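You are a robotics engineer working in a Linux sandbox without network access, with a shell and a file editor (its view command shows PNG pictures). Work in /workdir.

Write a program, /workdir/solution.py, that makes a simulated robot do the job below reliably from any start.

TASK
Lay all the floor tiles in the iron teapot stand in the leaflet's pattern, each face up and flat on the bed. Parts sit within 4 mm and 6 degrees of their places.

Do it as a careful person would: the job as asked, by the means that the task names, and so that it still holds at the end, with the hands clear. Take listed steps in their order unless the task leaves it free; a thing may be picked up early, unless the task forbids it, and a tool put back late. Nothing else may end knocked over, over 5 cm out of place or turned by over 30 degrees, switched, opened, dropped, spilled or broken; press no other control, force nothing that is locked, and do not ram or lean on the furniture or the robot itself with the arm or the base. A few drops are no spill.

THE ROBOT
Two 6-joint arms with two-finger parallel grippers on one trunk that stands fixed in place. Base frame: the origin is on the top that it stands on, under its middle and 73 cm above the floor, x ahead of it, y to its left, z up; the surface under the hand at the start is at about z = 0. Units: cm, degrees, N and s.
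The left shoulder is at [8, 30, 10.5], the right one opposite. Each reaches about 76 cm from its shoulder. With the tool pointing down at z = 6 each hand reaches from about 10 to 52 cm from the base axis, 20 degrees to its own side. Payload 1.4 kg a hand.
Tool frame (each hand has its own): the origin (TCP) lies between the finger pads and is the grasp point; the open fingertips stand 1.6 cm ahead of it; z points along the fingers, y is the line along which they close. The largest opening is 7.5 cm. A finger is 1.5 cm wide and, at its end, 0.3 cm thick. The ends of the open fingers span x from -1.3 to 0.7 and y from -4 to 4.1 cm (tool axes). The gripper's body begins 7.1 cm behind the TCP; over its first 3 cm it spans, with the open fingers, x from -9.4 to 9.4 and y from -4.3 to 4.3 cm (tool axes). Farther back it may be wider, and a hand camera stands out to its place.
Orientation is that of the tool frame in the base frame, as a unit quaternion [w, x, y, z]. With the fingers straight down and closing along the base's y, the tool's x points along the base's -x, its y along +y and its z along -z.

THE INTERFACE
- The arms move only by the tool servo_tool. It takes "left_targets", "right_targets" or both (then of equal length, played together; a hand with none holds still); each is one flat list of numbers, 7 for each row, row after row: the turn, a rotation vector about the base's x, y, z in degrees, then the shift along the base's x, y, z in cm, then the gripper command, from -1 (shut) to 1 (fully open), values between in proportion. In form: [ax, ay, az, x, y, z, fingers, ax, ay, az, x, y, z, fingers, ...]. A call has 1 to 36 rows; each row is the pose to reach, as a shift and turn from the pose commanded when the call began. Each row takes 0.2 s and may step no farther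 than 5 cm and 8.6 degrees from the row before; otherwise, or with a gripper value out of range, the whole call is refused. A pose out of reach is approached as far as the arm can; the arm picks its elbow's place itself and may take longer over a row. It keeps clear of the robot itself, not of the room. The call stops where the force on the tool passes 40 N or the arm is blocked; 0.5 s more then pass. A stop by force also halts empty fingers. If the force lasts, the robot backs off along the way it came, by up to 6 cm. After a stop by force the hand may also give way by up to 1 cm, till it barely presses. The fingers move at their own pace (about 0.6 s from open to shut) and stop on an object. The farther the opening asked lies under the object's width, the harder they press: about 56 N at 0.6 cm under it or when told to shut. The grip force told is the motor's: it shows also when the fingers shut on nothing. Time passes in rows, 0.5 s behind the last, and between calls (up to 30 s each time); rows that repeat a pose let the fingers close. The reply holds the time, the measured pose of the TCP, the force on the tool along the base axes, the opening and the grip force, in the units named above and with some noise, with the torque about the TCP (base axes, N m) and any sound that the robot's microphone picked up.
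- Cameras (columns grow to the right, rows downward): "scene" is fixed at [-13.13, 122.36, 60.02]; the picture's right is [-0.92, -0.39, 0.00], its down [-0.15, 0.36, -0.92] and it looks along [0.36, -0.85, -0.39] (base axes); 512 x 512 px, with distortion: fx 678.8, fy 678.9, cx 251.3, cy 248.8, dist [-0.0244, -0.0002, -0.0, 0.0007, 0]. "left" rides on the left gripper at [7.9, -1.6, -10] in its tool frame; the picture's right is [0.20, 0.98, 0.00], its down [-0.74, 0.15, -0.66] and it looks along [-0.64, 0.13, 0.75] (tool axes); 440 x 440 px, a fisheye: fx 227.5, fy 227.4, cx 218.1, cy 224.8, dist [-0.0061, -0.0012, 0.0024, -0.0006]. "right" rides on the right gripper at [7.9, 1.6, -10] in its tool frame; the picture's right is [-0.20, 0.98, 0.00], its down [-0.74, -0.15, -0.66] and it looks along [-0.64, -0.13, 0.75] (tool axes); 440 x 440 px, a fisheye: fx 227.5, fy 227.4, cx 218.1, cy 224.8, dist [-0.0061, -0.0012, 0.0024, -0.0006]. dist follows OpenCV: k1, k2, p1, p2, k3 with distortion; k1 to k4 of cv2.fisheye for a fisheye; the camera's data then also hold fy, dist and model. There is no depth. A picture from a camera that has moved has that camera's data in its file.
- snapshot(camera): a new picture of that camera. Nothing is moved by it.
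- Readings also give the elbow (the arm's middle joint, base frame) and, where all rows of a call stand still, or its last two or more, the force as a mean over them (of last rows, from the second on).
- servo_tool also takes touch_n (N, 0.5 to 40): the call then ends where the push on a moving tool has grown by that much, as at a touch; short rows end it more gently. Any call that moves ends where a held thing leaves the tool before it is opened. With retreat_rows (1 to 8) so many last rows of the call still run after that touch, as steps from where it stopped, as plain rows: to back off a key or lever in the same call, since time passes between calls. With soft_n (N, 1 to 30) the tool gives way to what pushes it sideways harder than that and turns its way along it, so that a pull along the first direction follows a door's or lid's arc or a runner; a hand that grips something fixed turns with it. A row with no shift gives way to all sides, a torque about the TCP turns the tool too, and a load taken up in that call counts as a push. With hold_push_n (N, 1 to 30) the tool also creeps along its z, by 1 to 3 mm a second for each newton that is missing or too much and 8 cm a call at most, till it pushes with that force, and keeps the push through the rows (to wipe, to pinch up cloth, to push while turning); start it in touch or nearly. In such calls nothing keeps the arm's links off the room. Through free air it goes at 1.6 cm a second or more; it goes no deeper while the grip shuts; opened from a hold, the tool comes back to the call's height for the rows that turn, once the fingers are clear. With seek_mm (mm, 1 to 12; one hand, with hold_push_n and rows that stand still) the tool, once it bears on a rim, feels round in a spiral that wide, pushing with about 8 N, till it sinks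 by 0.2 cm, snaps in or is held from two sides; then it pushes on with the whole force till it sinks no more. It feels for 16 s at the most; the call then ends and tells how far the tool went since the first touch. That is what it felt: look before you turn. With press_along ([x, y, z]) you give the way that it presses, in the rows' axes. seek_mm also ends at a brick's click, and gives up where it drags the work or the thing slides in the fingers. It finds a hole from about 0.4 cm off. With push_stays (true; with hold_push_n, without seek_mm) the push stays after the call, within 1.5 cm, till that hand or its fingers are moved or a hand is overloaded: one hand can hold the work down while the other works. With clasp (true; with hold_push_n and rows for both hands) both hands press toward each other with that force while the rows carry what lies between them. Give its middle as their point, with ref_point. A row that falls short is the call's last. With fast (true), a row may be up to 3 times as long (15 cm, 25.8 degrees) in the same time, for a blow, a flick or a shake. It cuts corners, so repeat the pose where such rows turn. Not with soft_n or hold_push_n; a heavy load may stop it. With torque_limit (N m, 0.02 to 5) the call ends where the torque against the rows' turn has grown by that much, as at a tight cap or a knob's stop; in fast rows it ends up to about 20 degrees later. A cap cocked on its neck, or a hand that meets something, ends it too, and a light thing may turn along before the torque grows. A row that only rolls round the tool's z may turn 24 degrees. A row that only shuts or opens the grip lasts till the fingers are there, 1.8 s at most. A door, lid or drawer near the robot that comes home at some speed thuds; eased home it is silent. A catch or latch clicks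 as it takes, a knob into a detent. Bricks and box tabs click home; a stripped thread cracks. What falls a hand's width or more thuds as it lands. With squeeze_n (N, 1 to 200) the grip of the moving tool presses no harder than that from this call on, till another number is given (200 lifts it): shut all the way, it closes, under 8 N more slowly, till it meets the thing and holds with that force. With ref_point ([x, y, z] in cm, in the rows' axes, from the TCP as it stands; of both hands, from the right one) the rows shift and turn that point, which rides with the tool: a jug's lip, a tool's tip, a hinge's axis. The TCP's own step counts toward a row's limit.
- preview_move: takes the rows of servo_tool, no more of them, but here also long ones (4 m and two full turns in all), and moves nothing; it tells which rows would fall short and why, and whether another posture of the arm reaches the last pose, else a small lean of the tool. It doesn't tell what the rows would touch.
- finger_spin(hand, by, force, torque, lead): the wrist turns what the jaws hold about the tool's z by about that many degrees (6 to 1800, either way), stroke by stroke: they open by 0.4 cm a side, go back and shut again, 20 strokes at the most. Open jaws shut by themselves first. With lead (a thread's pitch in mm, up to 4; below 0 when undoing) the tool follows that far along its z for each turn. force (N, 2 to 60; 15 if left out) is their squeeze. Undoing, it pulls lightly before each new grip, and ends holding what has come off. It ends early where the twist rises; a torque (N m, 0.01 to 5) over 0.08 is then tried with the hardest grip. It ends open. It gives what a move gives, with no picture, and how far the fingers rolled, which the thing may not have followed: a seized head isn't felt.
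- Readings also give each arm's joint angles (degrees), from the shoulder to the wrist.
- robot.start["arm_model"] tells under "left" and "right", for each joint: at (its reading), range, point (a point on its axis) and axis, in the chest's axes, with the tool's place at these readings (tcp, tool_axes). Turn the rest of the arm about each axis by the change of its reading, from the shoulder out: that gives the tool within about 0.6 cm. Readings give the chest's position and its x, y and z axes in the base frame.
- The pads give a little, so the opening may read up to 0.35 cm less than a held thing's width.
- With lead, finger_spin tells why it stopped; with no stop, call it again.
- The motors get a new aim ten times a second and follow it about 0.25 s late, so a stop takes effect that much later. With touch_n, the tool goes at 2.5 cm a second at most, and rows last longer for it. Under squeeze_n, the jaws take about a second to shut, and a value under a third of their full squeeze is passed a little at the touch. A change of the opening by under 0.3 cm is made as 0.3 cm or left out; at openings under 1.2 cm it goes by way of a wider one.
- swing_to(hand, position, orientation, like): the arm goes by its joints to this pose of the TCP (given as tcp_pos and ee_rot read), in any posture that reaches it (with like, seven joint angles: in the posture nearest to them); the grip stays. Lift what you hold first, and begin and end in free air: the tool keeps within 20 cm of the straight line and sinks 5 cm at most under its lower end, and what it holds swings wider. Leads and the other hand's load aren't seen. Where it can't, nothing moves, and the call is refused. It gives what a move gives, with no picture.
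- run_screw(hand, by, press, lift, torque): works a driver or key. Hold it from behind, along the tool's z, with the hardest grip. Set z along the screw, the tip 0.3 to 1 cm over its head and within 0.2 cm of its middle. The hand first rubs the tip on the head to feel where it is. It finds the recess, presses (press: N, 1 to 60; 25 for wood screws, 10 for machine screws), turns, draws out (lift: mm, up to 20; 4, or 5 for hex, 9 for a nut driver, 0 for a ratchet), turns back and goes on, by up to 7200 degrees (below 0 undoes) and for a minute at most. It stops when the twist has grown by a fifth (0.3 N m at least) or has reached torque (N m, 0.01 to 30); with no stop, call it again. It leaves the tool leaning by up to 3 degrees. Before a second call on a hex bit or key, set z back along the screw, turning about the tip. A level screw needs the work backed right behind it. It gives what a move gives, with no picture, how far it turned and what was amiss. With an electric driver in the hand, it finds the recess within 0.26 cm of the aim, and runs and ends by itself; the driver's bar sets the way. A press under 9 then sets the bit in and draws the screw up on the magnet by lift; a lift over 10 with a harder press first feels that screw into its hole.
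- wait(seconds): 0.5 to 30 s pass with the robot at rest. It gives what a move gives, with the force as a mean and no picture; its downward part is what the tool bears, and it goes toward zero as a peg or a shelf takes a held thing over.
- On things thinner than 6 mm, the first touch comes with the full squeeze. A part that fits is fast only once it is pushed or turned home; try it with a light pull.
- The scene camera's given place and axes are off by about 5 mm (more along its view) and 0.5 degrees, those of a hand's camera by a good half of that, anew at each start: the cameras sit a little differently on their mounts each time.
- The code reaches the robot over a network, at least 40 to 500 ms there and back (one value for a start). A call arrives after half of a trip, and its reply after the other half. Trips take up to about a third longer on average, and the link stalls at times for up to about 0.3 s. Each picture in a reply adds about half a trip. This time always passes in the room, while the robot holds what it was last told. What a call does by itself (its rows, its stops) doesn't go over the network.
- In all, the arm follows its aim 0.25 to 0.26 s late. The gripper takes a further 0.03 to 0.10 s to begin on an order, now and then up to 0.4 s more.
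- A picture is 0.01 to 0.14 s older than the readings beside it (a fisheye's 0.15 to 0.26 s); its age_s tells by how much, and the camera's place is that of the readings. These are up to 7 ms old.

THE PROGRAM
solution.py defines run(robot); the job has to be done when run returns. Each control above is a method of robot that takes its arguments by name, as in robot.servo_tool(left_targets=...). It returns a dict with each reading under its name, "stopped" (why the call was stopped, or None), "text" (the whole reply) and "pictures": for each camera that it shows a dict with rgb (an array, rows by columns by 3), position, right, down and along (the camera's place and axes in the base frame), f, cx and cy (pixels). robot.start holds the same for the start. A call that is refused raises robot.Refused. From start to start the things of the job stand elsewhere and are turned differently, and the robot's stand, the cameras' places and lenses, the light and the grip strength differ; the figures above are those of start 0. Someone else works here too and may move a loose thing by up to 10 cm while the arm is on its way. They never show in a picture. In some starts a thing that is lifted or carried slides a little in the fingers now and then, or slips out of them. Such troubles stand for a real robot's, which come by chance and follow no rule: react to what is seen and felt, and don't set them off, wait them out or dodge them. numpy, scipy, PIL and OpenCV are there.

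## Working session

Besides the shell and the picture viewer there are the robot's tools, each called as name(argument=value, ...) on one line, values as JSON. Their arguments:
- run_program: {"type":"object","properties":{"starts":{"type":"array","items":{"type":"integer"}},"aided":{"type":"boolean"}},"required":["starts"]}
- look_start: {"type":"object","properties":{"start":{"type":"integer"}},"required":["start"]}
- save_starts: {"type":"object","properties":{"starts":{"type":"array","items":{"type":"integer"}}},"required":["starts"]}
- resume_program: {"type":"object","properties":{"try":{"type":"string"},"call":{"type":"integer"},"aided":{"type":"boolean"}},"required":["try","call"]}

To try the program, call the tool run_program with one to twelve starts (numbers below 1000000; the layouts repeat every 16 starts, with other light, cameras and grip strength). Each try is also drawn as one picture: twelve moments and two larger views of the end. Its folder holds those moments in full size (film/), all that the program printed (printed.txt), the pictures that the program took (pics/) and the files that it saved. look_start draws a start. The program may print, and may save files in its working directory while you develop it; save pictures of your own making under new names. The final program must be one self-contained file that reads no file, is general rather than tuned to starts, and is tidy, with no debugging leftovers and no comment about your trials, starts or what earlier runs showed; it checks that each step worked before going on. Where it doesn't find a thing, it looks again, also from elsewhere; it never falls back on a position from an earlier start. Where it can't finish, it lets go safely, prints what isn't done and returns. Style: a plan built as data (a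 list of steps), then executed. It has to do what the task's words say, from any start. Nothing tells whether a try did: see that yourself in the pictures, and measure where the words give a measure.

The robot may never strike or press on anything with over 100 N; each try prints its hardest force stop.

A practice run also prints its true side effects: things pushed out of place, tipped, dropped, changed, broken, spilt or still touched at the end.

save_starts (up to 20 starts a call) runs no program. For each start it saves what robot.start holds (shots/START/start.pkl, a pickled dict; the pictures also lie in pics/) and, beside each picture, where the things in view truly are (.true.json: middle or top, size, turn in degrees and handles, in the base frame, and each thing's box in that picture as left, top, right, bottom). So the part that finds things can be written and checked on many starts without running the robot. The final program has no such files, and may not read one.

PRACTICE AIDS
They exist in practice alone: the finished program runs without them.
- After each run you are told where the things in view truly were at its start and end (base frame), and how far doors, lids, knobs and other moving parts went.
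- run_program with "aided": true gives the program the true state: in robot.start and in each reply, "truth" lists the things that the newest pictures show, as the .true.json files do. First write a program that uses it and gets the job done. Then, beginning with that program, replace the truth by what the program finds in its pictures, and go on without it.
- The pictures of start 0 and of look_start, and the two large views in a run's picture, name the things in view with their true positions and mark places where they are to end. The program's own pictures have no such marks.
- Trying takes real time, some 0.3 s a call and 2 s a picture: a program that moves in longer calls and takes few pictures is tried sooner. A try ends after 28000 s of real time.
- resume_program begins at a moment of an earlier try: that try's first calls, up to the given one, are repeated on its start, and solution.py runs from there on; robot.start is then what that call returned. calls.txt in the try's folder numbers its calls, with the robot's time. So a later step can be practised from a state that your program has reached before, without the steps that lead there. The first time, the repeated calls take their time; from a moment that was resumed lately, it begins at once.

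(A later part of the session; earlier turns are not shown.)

```bash
cd /workdir && wc -l src/*.py && cat src/10_geometry.py src/20_things.py
```

```text
  135 src/10_geometry.py
   95 src/20_things.py
  126 src/30_arm.py
  225 src/40_vision.py
  313 src/50_world.py
  176 src/60_motion.py
  196 src/70_choices.py
  253 src/80_skills.py
   38 src/90_plan.py
 1557 total
"""Lays the fifteen floor tiles in the iron teapot stand, in the leaflet's pattern and order.

The hands first look over the table. Every picture is matched with models of the tiles and the
stand, and one Kalman filter keeps both their places and the errors of the arms. Tiles out of
reach are fetched. Each tile is then pinched by its upper edge, measured in the fingers, lowered
into its place and checked there.

Lengths are in cm, angles in radians, poses are 4 x 4 matrices.
"""
from collections import Counter
from dataclasses import dataclass, replace
from itertools import product

import cv2
import numpy as np
from numpy.linalg import inv, norm, solve
from scipy import ndimage
from scipy.optimize import minimize
from scipy.spatial import ConvexHull
from scipy.spatial.transform import Rotation

# ------------------------------------------------------------------------------------ geometry

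DEG = np.pi / 180
X, Y, Z = np.eye(3)


def pose(rotation, position):
    result = np.eye(4)
    result[:3, :3], result[:3, 3] = rotation, position
    return result


def shift(vector):
    return pose(np.eye(3), vector)


def turn(vector):
    return pose(cv2.Rodrigues(np.array(vector, float))[0], 0)


def twist(six):
    """The pose made of a shift and a rotation vector."""
    return shift(six[:3]) @ turn(six[3:])


def untwist(frame):
    return np.concatenate([frame[:3, 3], Rotation.from_matrix(frame[:3, :3]).as_rotvec()])


def level(x, y, yaw, z=0.0):
    return shift([x, y, z]) @ turn(yaw * Z)


def flatten(frame):
    """x, y and yaw of a pose that is about level."""
    yaw = np.arctan2(frame[1, 0] - frame[0, 1], frame[0, 0] + frame[1, 1])
    return np.array([frame[0, 3], frame[1, 3], yaw])


def tilt_of(frame):
    return np.arccos(np.clip(frame[2, 2], -1, 1))


def apply(frame, points):
    return points @ frame[:3, :3].T + frame[:3, 3]


def unit(vectors):
    return vectors / (norm(vectors, axis=-1, keepdims=True) + 1e-12)


def wrap(angle, period=2 * np.pi):
    return (angle + period / 2) % period - period / 2


def bearing(vector):
    return np.arctan2(vector[1], vector[0])


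def apart(a, b):
    """The distance between two poses as seen from above."""
    return norm(a[:2, 3] - b[:2, 3])


def slope(function, size, step=1e-4):
    """The Jacobian of a function at zero."""
    base = function(np.zeros(size))
    return np.array([function(step * e) - base for e in np.eye(size)]).T / step


def rectangle(length, width):
    return np.array([[-1, -1], [1, -1], [1, 1], [-1, 1]]) * [length / 2, width / 2]


def triangle(base):
    return np.array([[-2, -1], [2, -1], [0, 1]]) * base / 4


def raised(outline, *heights):
    return np.vstack([np.c_[outline, np.full(len(outline), z)] for z in heights])


def sides(outline):
    """The ends and the outward normal of each side of an outline."""
    for a, b in zip(outline, np.roll(outline, -1, 0)):
        yield a, b, np.cross(unit(np.r_[b - a, 0]), Z)


def faces(corners):
    """The planes that bound the convex solid with these corners."""
    return np.unique(ConvexHull(corners).equations.round(5), axis=0)


def outside(planes, points):
    """How far, at least, each point lies outside a convex solid."""
    return (points @ planes[:, :-1].T + planes[:, -1]).max(-1)


def gap(first, second):
    """How far, at least, two convex outlines are apart; below zero where they overlap."""
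    def beyond(a, b):
        normals = unit(np.roll(a, -1, 0) - a) @ [[0, -1], [1, 0]]
        return ((b @ normals.T).min(0) - (a * normals).sum(1)).max()
    return max(beyond(first, second), beyond(second, first))


def hides(planes, eye, points, margin):
    """Which of the points a convex solid, grown by the margin, hides from the eye."""
    rate = (points - eye) @ planes[:, :3].T + 1e-9
    when = (margin - planes[:, :3] @ eye - planes[:, 3]) / rate
    enters = np.where(rate < 0, when, 0).max(1, initial=0)
    return enters < np.where(rate > 0, when, 1).min(1, initial=0.997)



# ------------------------------------------------------------------------------------ the things

THICK, BED, RIM = 1.2, 1.42, 2.1
STAND_OUTSIDE, STAND_INSIDE = rectangle(27.65, 13.25), rectangle(26.1, 11.7)
HANDLES = rectangle(32.9, 7.0)
TABLE, GREEN, WARM, LIGHT, DARK, BLUE, OTHER = range(7)  # what a pixel's colour looks like


class Edges:
    """Points along a thing's edges, with the normals of the two faces that meet there."""

    def __init__(self, lines):
        rows = [(a + at * unit(b - a), unit(b - a), first, second, weight, number)
                for number, (a, b, first, second, weight) in enumerate(lines)
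                for at in np.linspace(0.25, norm(b - a) - 0.25, int(6 + 1.5 * norm(b - a)))]
        self.points, self.along, self.first, self.second, self.weight, self.line = map(
            np.array, zip(*rows))
        self.column = np.unique(self.points[:, :2].round(3), axis=0, return_inverse=True)[1].ravel()


def wall_edges(outline, low, high, low_weight):
    for a, b, normal in sides(outline):
        yield np.r_[a, high], np.r_[b, high], Z, normal, 1.0
        yield np.r_[a, low], np.r_[b, low], normal, normal, low_weight


@dataclass(eq=False)
class Kind:
    """A kind of thing. Its tone is its brightness, warmth and greenness beside the table."""
    name: str
    outline: np.ndarray
    period: float
    colour: int
    tone: tuple
    height: float = THICK
    edges: Edges = None

    def __post_init__(self):
        self.radius = norm(self.outline, axis=1).max()
        self.corners = raised(self.outline, 0, self.height)
        self.solid = faces(self.corners)
        self.edges = self.edges or Edges(wall_edges(self.outline, 0.05, self.height - 0.03, 0.5))
        self.border = self.edges.points[self.edges.weight == 1]
        self.ring = np.vstack([np.linspace([*a, 0], [*b, 0], int(norm(b - a)) + 3) + 1.5 * normal
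                               for a, b, normal in sides(self.outline)])
        grid = np.mgrid[-1:1:12j, -1:1:12j].reshape(2, -1).T * self.outline.max(0)
        self.top = raised(grid[outside(faces(self.outline), grid) < -0.25], self.height)


STAND = Kind("stand", STAND_OUTSIDE, np.pi, GREEN, (-0.08, -0.02, 0.12), RIM,
             Edges([*wall_edges(STAND_OUTSIDE, 0.95, 2.06, 0.2),
                    *wall_edges(STAND_INSIDE[::-1], BED, 2.06, 0.2)]))
LONG = Kind("long border", rectangle(21.5, 2.1), np.pi, WARM, (-0.43, 0.49, -0.09))
SHORT = Kind("short border", rectangle(11.5, 2.1), np.pi, WARM, (0.17, 0.6, 0.12))
SMALL = Kind("small triangle", triangle(4.9), 2 * np.pi, LIGHT, (0.39, 0.11, 0.02))
LARGE = Kind("large triangle", triangle(6.9), 2 * np.pi, DARK, (-0.68, 0.0, -0.04))
RED_FLOWER = Kind("red flower", rectangle(4.98, 4.98), np.pi / 2, WARM, (-0.12, 0.78, -0.06))
BLUE_FLOWER = Kind("blue flower", rectangle(4.98, 4.98), np.pi / 2, BLUE, (0.05, -0.25, 0.0))
TILES = (LONG, SHORT, SMALL, RED_FLOWER, LARGE, BLUE_FLOWER)
RIM_PARTS = [np.array([a, b, d, c])
             for (a, b, _), (c, d, _) in zip(sides(STAND_OUTSIDE), sides(STAND_INSIDE))]
STAND_PARTS = [faces(raised(part, 0.95, 2.0)) for part in RIM_PARTS]

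# The leaflet leans back from its front edge, which is its x axis. The wall is behind its foot.
LEAFLET = np.array([[x, y, z] for x in (-21, 21) for y, z in [(0, 0), (15.3, 26.5), (19.3, 0)]])
LEAFLET_PICTURES = np.array(list(product((-13.2, 0, 13.3), (0.16, 0.44, 0.73))))


@dataclass(eq=False)
class Slot:
    """A tile's place in the stand."""
    kind: Kind
    x: float
    y: float
    degrees: float

    def __post_init__(self):
        self.pose = level(self.x, self.y, self.degrees * DEG, BED)

    def __str__(self):
        return f"{self.kind.name} at ({self.x}, {self.y})"


PATTERN = [
    Slot(LONG, 0, 4.7, 0), Slot(LONG, 0, -4.7, 0),
    Slot(SHORT, 11.9, 0, 90), Slot(SHORT, -11.9, 0, 90),
    Slot(SMALL, 9.885, 2.685, -45), Slot(SMALL, 9.885, -2.685, -135),
    Slot(SMALL, -9.885, 2.685, 45), Slot(SMALL, -9.885, -2.685, 135),
    Slot(RED_FLOWER, 7.2, 0, 45), Slot(RED_FLOWER, -7.2, 0, 45),
    Slot(LARGE, 3.6, 1.82, 180), Slot(LARGE, 3.6, -1.82, 0),
    Slot(LARGE, -3.6, 1.82, 180), Slot(LARGE, -3.6, -1.82, 0),
    Slot(BLUE_FLOWER, 0, 0, 45),
]
```

```bash
cd /workdir && cat src/30_arm.py src/40_vision.py
```

```text
# ------------------------------------------------------------------------------------ the arms

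# The hand's frame lies between the fingertips. With the fingers down its z is up and its x points
# away from the camera; the fingers close along its y.
TCP_TO_HAND = shift([0.12, 0, 1.23]) @ turn(np.pi * Y)
WRIST_TO_HAND = shift([4.4, 0, 16.6]) @ TCP_TO_HAND
SHOULDER_OUT, UPPER_ARM, FOREARM, FOREARM_BEND, WRIST = 2.0, 26.4, 25.224, 13.76 * DEG, 7.41
JOINT_LOW = np.array([-145, -85, 24, -86, 5, -115]) * DEG
JOINT_HIGH = np.array([170, 115, 170, 86, 175, 115]) * DEG
STICTION = np.array([0.35, 1.05, 0.85, 0.55, 0.6, 0.75]) * DEG  # how far a joint trails its aim
OPEN = 7.5
# Cuts through a finger: height, least and greatest x, inner and outer y beyond half the opening.
FINGER = [(0.0, -0.59, 0.59, -0.05, 0.19), (2.7, -0.65, 2.91, 0.04, 0.64),
          (6.77, -0.63, 6.41, 0.18, 2.35), (8.5, -0.73, 6.6, 0.18, 2.35)]


class Trouble(Exception):
    """A step did not go as planned."""


def finger_cuts(opening, side):
    return np.array([[[x, side * (y + opening / 2), z] for x, y in product((x0, x1), (y0, y1))]
                     for z, x0, x1, y0, y1 in FINGER])


class Arm:
    """One arm as its motors know it: kinematics, readings and the pose last commanded."""

    def __init__(self, robot, name, side):
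        self.robot, self.name, self.side = robot, name, side
        self.base = np.array([6.0, 30.0 * side, 10.49])
        self.read(robot.start)
        self.aim = self.hand(self.joints)
        self.grip, self.parked = OPEN, self.posture(-60 * DEG, 17, 12)
        picture = robot.start["pictures"][name]
        axes = Rotation.from_matrix(np.array([picture[axis] for axis in ("right", "down", "along")]).T)
        self.mount = inv(self.aim) @ pose(axes.as_matrix(), picture["position"])

    def links(self, q):
        """The frames of the shoulder, the elbow, the two wrist joints and the hand."""
        shoulder = (shift(self.base) @ turn(-self.side * q[0] * Z) @ shift(SHOULDER_OUT * X)
                    @ turn(q[1] * Y))
        elbow = shoulder @ shift(UPPER_ARM * Z) @ turn((q[2] - FOREARM_BEND) * Y)
        pitch = elbow @ shift(FOREARM * Z) @ turn((q[3] + FOREARM_BEND) * Y)
        wrist = pitch @ shift(WRIST * Z)
        hand = (wrist @ turn(self.side * (np.pi / 2 - q[4]) * X) @ turn(-self.side * q[5] * Z)
                @ WRIST_TO_HAND)
        return np.array([shoulder, elbow, pitch, wrist, hand])

    def hand(self, q):
        return self.links(q)[-1]

    def solve(self, hand):
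        """The joint angles for a pose of the hand; NaN where it is out of reach."""
        wrist = hand @ inv(WRIST_TO_HAND)
        x, y, z = wrist[:3, 3] - self.base
        heading = np.arctan2(y, x)
        local = turn(-heading * Z) @ wrist
        pitch = np.arctan2(local[0, 2], local[2, 2]) % (2 * np.pi)
        out, up = np.hypot(x, y) - SHOULDER_OUT - WRIST * np.sin(pitch), z - WRIST * np.cos(pitch)
        cosine = (out ** 2 + up ** 2 - UPPER_ARM ** 2 - FOREARM ** 2) / (2 * UPPER_ARM * FOREARM)
        if abs(cosine) > 1:
            return np.full(6, np.nan)
        bend = np.arccos(cosine)
        lift = np.arctan2(out, up) - np.arctan2(FOREARM * np.sin(bend), UPPER_ARM + FOREARM * cosine)
        return np.array([-self.side * heading, lift, bend + FOREARM_BEND,
                         pitch - lift - bend - FOREARM_BEND,
                         np.pi / 2 + self.side * np.arcsin(np.clip(local[1, 2], -1, 1)),
                         -self.side * np.arctan2(local[1, 0], local[1, 1])])

    def posture(self, heading, out, up, tilt=0.0, roll=0.0):
        """Joint angles by the first joint's angle, the wrist's reach and the fingertips' height."""
        hand = level(*self.base[:2], -self.side * heading) @ shift([out, 0, up + 17.83])
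        q = self.solve(hand @ turn((np.pi - tilt) * Y) @ WRIST_TO_HAND)
        return np.r_[q[:5], roll]

    def read(self, reply):
        """Takes the joint angles from a reply, refined by its finer reading of the position."""
        q = np.delete(reply[f"{self.name}_joint angles"], 2) * DEG

        def tcp(change):
            return (self.hand(q + change) @ inv(TCP_TO_HAND))[:3, 3]
        rates = slope(tcp, 6)
        miss = reply[f"{self.name}_tcp_pos"] - tcp(0)
        self.joints = q + rates.T @ solve(rates @ rates.T + 400 * np.eye(3), miss)
        self.opening = reply[f"{self.name}_gripper_width"]

    def commanded(self):
        q = self.solve(self.aim)
        return self.joints if np.isnan(q).any() else q

    def drive(self):
        """Which way each joint is being driven, from -1 to 1."""
        return np.clip((self.commanded() - self.joints) / STICTION, -1, 1) ** 3

    def play(self, hands, **options):
        """Plays poses of the hand as rows of servo_tool."""
        for first in range(0, len(hands), 36):
            start, rows = self.aim @ inv(TCP_TO_HAND), []
            for hand in hands[first:first + 36]:
                tcp = hand @ inv(TCP_TO_HAND)
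                rows += [*untwist(tcp @ inv(start))[3:] / DEG, *(tcp - start)[:3, 3],
                         2 * self.grip / OPEN - 1]
            targets = {f"{self.name}_targets": [float(value) for value in rows]}
            try:
                reply = self.robot.servo_tool(**targets, **options)
            except self.robot.Refused as refusal:
                raise Trouble(f"the {self.name} arm refused to move: {refusal}") from refusal
            self.read(reply)
            self.aim = hand
            if reply["stopped"] or "out of reach" in reply["text"]:
                self.aim = self.hand(self.joints)
                raise Trouble(f"the {self.name} arm stopped: {reply['stopped'] or 'it fell short'}")

    def rock(self, q, swings=14, size=1.5):
        """Rocks the joints about q, less and less, so that they don't stick short of it."""
        pattern = STICTION * [1, 1, -1, 1, 1, 1]
        ends = [q + pattern * part * (-1) ** n for n, part in enumerate(np.linspace(size, 0.6, swings))]
        self.play([self.hand(end) for end in [q, *np.repeat(ends, 2, axis=0), q]])
        self.aim = self.aim @ twist(0.8 * untwist(inv(self.aim) @ self.hand(self.joints)))

    def set_fingers(self, opening, **options):
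        self.grip = float(np.clip(opening, 0, OPEN))
        self.play([self.aim] * 2, **options)



# ------------------------------------------------------------------------------------ pictures

PIXEL_NOISE = 0.35
LENS_CIRCLE, GRIPPER_ROW = 226, 300  # the part of a picture that shows the room
FINGER_EDGES = Edges((cuts[a], cuts[b], Z, Z, 1.0)
                     for cuts in (finger_cuts(OPEN, side).reshape(-1, 3) for side in (1, -1))
                     for a, b in [(0, 2), (1, 5), (2, 6), (5, 9)])


def sample(image, pixels, method=cv2.INTER_NEAREST):
    grid = pixels.reshape(len(pixels), -1, 2).astype(np.float32)
    return cv2.remap(image, grid, None, method).reshape(pixels.shape[:-1] + image.shape[2:])


def blur(image, sigma):
    return cv2.GaussianBlur(image.astype(np.float32), (0, 0), sigma)


def paint(image, pixels, value, margin=0):
    """Fills the convex hull of the pixels."""
    hull = cv2.convexHull((pixels * 16).astype(np.int32))
    cv2.fillConvexPoly(image, hull, value, shift=4)
    if margin:
        cv2.polylines(image, [hull], True, value, 2 * margin, shift=4)
    return image


class Lens:
    """A hand camera's fisheye."""

    def __init__(self, picture):
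        self.focal = np.array([picture["f"], picture["fy"]])
        self.centre = np.array([picture["cx"], picture["cy"]])
        self.bend = np.polynomial.Polynomial([1, *picture["dist"]])
        offsets = np.indices(picture["rgb"].shape[1::-1]).T - self.centre
        angle = radius = norm(offsets / self.focal, axis=2, keepdims=True)
        for _ in range(4):
            angle = radius / self.bend(angle ** 2)
        self.rays = np.dstack([unit(offsets / self.focal) * np.sin(angle), np.cos(angle)])
        self.clear = (norm(offsets, axis=2) < LENS_CIRCLE).astype(np.uint8)
        self.clear[GRIPPER_ROW:] = self.clear[:4] = self.clear[:, :4] = self.clear[:, -4:] = 0

    def project(self, points):
        angle = np.arctan2(norm(points[..., :2], axis=-1, keepdims=True), points[..., 2:])
        radius = angle * self.bend(np.minimum(angle ** 2, 2))
        return unit(points[..., :2]) * radius * self.focal + self.centre


@dataclass
class Sighting:
    """A thing's pose before the camera, and how the misfit of its edges grows away from it."""
    pose: np.ndarray
    curvature: np.ndarray
    pull: np.ndarray
    support: float
    doubt: float


class View:
    """A picture from a hand, with the arm's readings at that moment."""

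    def __init__(self, arm, lens, rgb):
        self.arm, self.joints, self.drive, self.opening = arm, arm.joints, arm.drive(), arm.opening
        self.lens, self.rgb = lens, rgb.astype(np.float32)
        self.grain = np.median(norm(np.diff(self.rgb, axis=1), axis=2)[lens.clear[:, 1:] > 0])
        self.camera = self.clear = self.tone = self.colours = None

    def place(self, camera, mount):
        """Sets the camera's pose, masks the fingers and sorts the pixels by colour."""
        self.camera, self.clear = camera, self.lens.clear.copy()
        for side, cut in product((1, -1), range(3)):
            corners = finger_cuts(self.opening, side)[cut:cut + 2].reshape(-1, 3)
            paint(self.clear, self.lens.project(apply(inv(mount), corners)), 0, 4)
        red, green, blue = np.moveaxis(np.log(blur(self.rgb, 0.8) + 8), 2, 0)
        tone = np.dstack([(red + green + blue) / 3, red - blue, green - (red + blue) / 2])
        self.tone = tone - self.table_tone(tone)
        bright, warm, green = np.moveaxis(self.tone, 2, 0)
        blue = cv2.morphologyEx(self.clear * (warm < -0.16), cv2.MORPH_CLOSE, np.ones((9, 9)))
        self.colours = np.select(
            [ndimage.binary_fill_holes(blue), warm > 0.24, (green > 0.06) & (bright < 0.15),
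             bright > 0.11, bright < -0.42, abs(warm) < 0.12],
            [BLUE, WARM, GREEN, LIGHT, DARK, TABLE], OTHER).astype(np.uint8)

    def table_tone(self, tone):
        """The tone that the bare table has, or would have, at each pixel."""
        coarse, rays = blur(tone, 1.5)[::4, ::4], self.lens.rays[::4, ::4]
        down = np.maximum(-rays @ self.camera[2, :3], 0.01)
        rough = cv2.morphologyEx(coarse, cv2.MORPH_GRADIENT, np.ones((3, 3))).max(2)
        calm = ((rough < 0.07) & (self.clear[::4, ::4] > 0) & (self.camera[2, 3] / down < 80)
                & (abs(coarse[..., 1]) < 0.45) & (coarse[..., 0] > 4.2))
        areas = (4 / self.lens.focal[0] * self.camera[2, 3]) ** 2 / down ** 3
        patches, count = ndimage.label(calm)
        wide = [patches == n for n in range(1, count + 1) if areas[patches == n].sum() > 50]
        tones = np.array([np.median(coarse[patch], axis=0) for patch in wide]).reshape(-1, 3)
        merits = [np.log(patch.sum()) - 30 * abs(green) - 4 * abs(warm)
                  for patch, (_, warm, green) in zip(wide, tones)]
        if not wide:
            return np.median(coarse[self.clear[::4, ::4] > 0], axis=0)
        main = tones[np.argmax(merits)]
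        bare = np.any(np.array(wide)[(abs(tones - main) < [0.3, 0.1, 0.04]).all(1)], axis=0)
        sums = np.dstack([coarse - main, np.ones(bare.shape)]) * bare[..., None]
        sums = blur(sums, 3) + 0.03 * blur(sums, 15)
        return main + cv2.resize(sums[..., :3] / (sums[..., 3:] + 1e-6), tone.shape[1::-1])

    def pixels(self, points):
        return self.lens.project(apply(inv(self.camera), points))

    def shows(self, points, blockers=()):
        """Which of the points, given before the camera, are in sight."""
        seen = sample(self.clear, self.lens.project(points)) > 0
        for frame, solid, margin in blockers:
            seen &= ~hides(solid, inv(frame)[:3, 3], apply(inv(frame), points), margin)
        return seen

    def trace(self, edges, frame, blockers):
        """The edge points in sight: index, pixel, outward normal and its rate with the pose."""
        eye = unit(inv(frame)[:3, 3] - edges.points)
        facing = np.maximum((eye * edges.first).sum(1), (eye * edges.second).sum(1)) > 0.03
        index = np.flatnonzero(facing & self.shows(apply(frame, edges.points), blockers))
        points = edges.points[index]
        pixels = self.lens.project(apply(frame, points))
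        ahead = self.lens.project(apply(frame, points + 0.01 * edges.along[index]))
        normals = unit(ahead - pixels) @ [[0, 1], [-1, 0]]
        rates = slope(lambda six: (self.lens.project(apply(frame @ twist(six), points))
                                   * normals).sum(1), 6)
        return index, pixels, normals, rates

    def contrast(self, pixels, normals, reach, own=None):
        """The change of colour across each edge point; with own, only away from that colour."""
        steps = np.arange(-reach - 0.5, reach + 0.6, 0.5)
        across = pixels[:, None] + steps[:, None] * normals[:, None]
        aside = normals[:, None] @ [[0, 1], [-1, 0]]
        colours = sum(sample(self.rgb, across + n * aside, cv2.INTER_CUBIC) for n in (-1, 0, 1)) / 3
        change = norm(colours[:, 2:] - colours[:, :-2], axis=2)
        if own is not None:
            away = norm(colours - own[:, None], axis=2)
            change[away[:, 2:] < away[:, :-2]] *= 0.1
        return steps[1:-1], change

    def doubt(self, edges, frame, spread):
        """By how many pixels the edges may well be off."""
        rates = self.trace(edges, frame, ())[3]
        return np.sqrt(((rates @ spread) * rates).sum(1).max(initial=0))

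    def search(self, edges, frame, spread, doubt, blockers):
        """Finds the edges from afar, by drawing poses from an ever narrower cloud."""
        index, pixels, normals, rates = self.trace(edges, frame, blockers)
        if doubt < 1 or len(index) < 10:
            return np.zeros(6)
        steps, change = self.contrast(pixels, normals, int(3 * doubt + 2))
        sharp = change - ndimage.grey_opening(change, size=(1, 11))
        merit = sharp / (sharp + 7)
        random, mean, cloud = np.random.default_rng(0), np.zeros(6), spread
        for width in np.geomspace(doubt + 1, 1, 11):
            smooth = ndimage.gaussian_filter1d(merit, width, axis=1)
            tries = random.multivariate_normal(mean, cloud, 800, method="cholesky")
            bins = np.clip(np.rint(2 * (tries @ rates.T - steps[0])).astype(int), 0, len(steps) - 1)
            scores = (smooth[np.arange(len(index)), bins].sum(1)
                      - 0.2 * ((tries @ inv(spread)) * tries).sum(1))
            best = tries[np.argsort(-scores)[:50]]
            mean, cloud = best.mean(0), (best - mean).T @ (best - mean) / 42
        return mean

    def fit(self, edges, start, spread, blockers=(), inset=None, most_doubt=40):
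        """Fits a thing's edges to the picture. Its own colour shows at the inset points."""
        doubt = self.doubt(edges, start, spread)
        if doubt > most_doubt:
            return None
        moved = self.search(edges, start, spread, doubt, blockers)
        moved += self.search(edges, start @ twist(moved), spread / 9, doubt / 3, blockers)
        for width in (2.0, 1.4, 1.2):
            frame = start @ twist(moved)
            index, pixels, normals, rates = self.trace(edges, frame, blockers)
            main, line, own = edges.weight[index] == 1, edges.line[index], None
            if len(index) < 10:
                return None
            if inset is not None:
                own = sample(self.rgb, self.lens.project(apply(frame, inset[index])))
                own[~main] = np.nan
            offsets, strength = nearest_peaks(*self.contrast(pixels, normals, 4, own), width)
            crowd = np.bincount(line, minlength=1)[line]
            worth = edges.weight[index] * strength / (strength + 10) * np.minimum(3 / crowd, 0.5)
            step = np.zeros(6)
            for _ in range(6):
                misfit = offsets - rates @ step
                weighted = rates.T * worth / (PIXEL_NOISE * (1 + (misfit / (0.6 * width)) ** 2)) ** 2
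                step = solve(weighted @ rates + inv(spread), weighted @ offsets - solve(spread, moved))
            moved = moved + step
        columns = edges.column[index]
        support = len(set(columns[(abs(misfit) < 1) & (strength > 1.5 * self.grain + 1)])) / len(set(columns))
        return Sighting(frame, weighted @ rates, weighted @ offsets, support, doubt)

    def match(self, kind, blob, floor, clear):
        """The level pose in which a thing of this kind best covers a blob of pixels."""
        eye, height = self.camera[:3, 3], floor + kind.height
        rays = self.lens.rays[blob] @ self.camera[:3, :3].T
        middle = eye[:2] + np.median(rays[:, :2] / rays[:, 2:], axis=0) * (height - eye[2])
        cell = kind.radius / 24
        grid = middle + cell * np.mgrid[-64:65, -64:65].T
        votes = sample(np.float32(clear * (2.0 * blob - 1)),
                       self.pixels(np.dstack([grid, np.full((129, 129), height)])), cv2.INTER_LINEAR)
        foot = (eye[:2] - middle) * kind.height / (eye[2] - floor) / cell
        found = []
        for yaw in np.linspace(0, kind.period, 36, endpoint=False):
            face, whole = np.zeros((2, 89, 89), np.float32)
            for outline in (kind.outline, HANDLES) if kind is STAND else (kind.outline,):
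                top = outline @ level(0, 0, yaw)[:2, :2].T / cell + 44
                paint(face, top, 1)
                paint(whole, np.vstack([top, top + foot]), 1)
            scores = (cv2.matchTemplate(votes.clip(0), whole + 0.3 * face, cv2.TM_CCORR)
                      + cv2.matchTemplate(votes.clip(None, 0), face + 0.3 * whole, cv2.TM_CCORR))
            _, score, _, (column, row) = cv2.minMaxLoc(scores)
            found.append((score, *grid[row + 44, column + 44], yaw))
        return level(*max(found)[1:], floor)


def nearest_peaks(steps, change, width):
    """For each row, the place and height of a strong peak near its middle."""
    inner, rows = change[:, 1:-1], np.arange(len(change))
    peaks = (inner >= change[:, :-2]) & (inner > change[:, 2:]) & (inner > 3)
    best = (peaks * inner / (inner + 10) * np.exp(-0.5 * (steps[1:-1] / width) ** 2)).argmax(1)
    before, peak, after = (change[rows, best + n] * peaks[rows, best] for n in range(3))
    return steps[best + 1] + 0.25 * (after - before) / (2 * peak - before - after + 1e-6), peak
```

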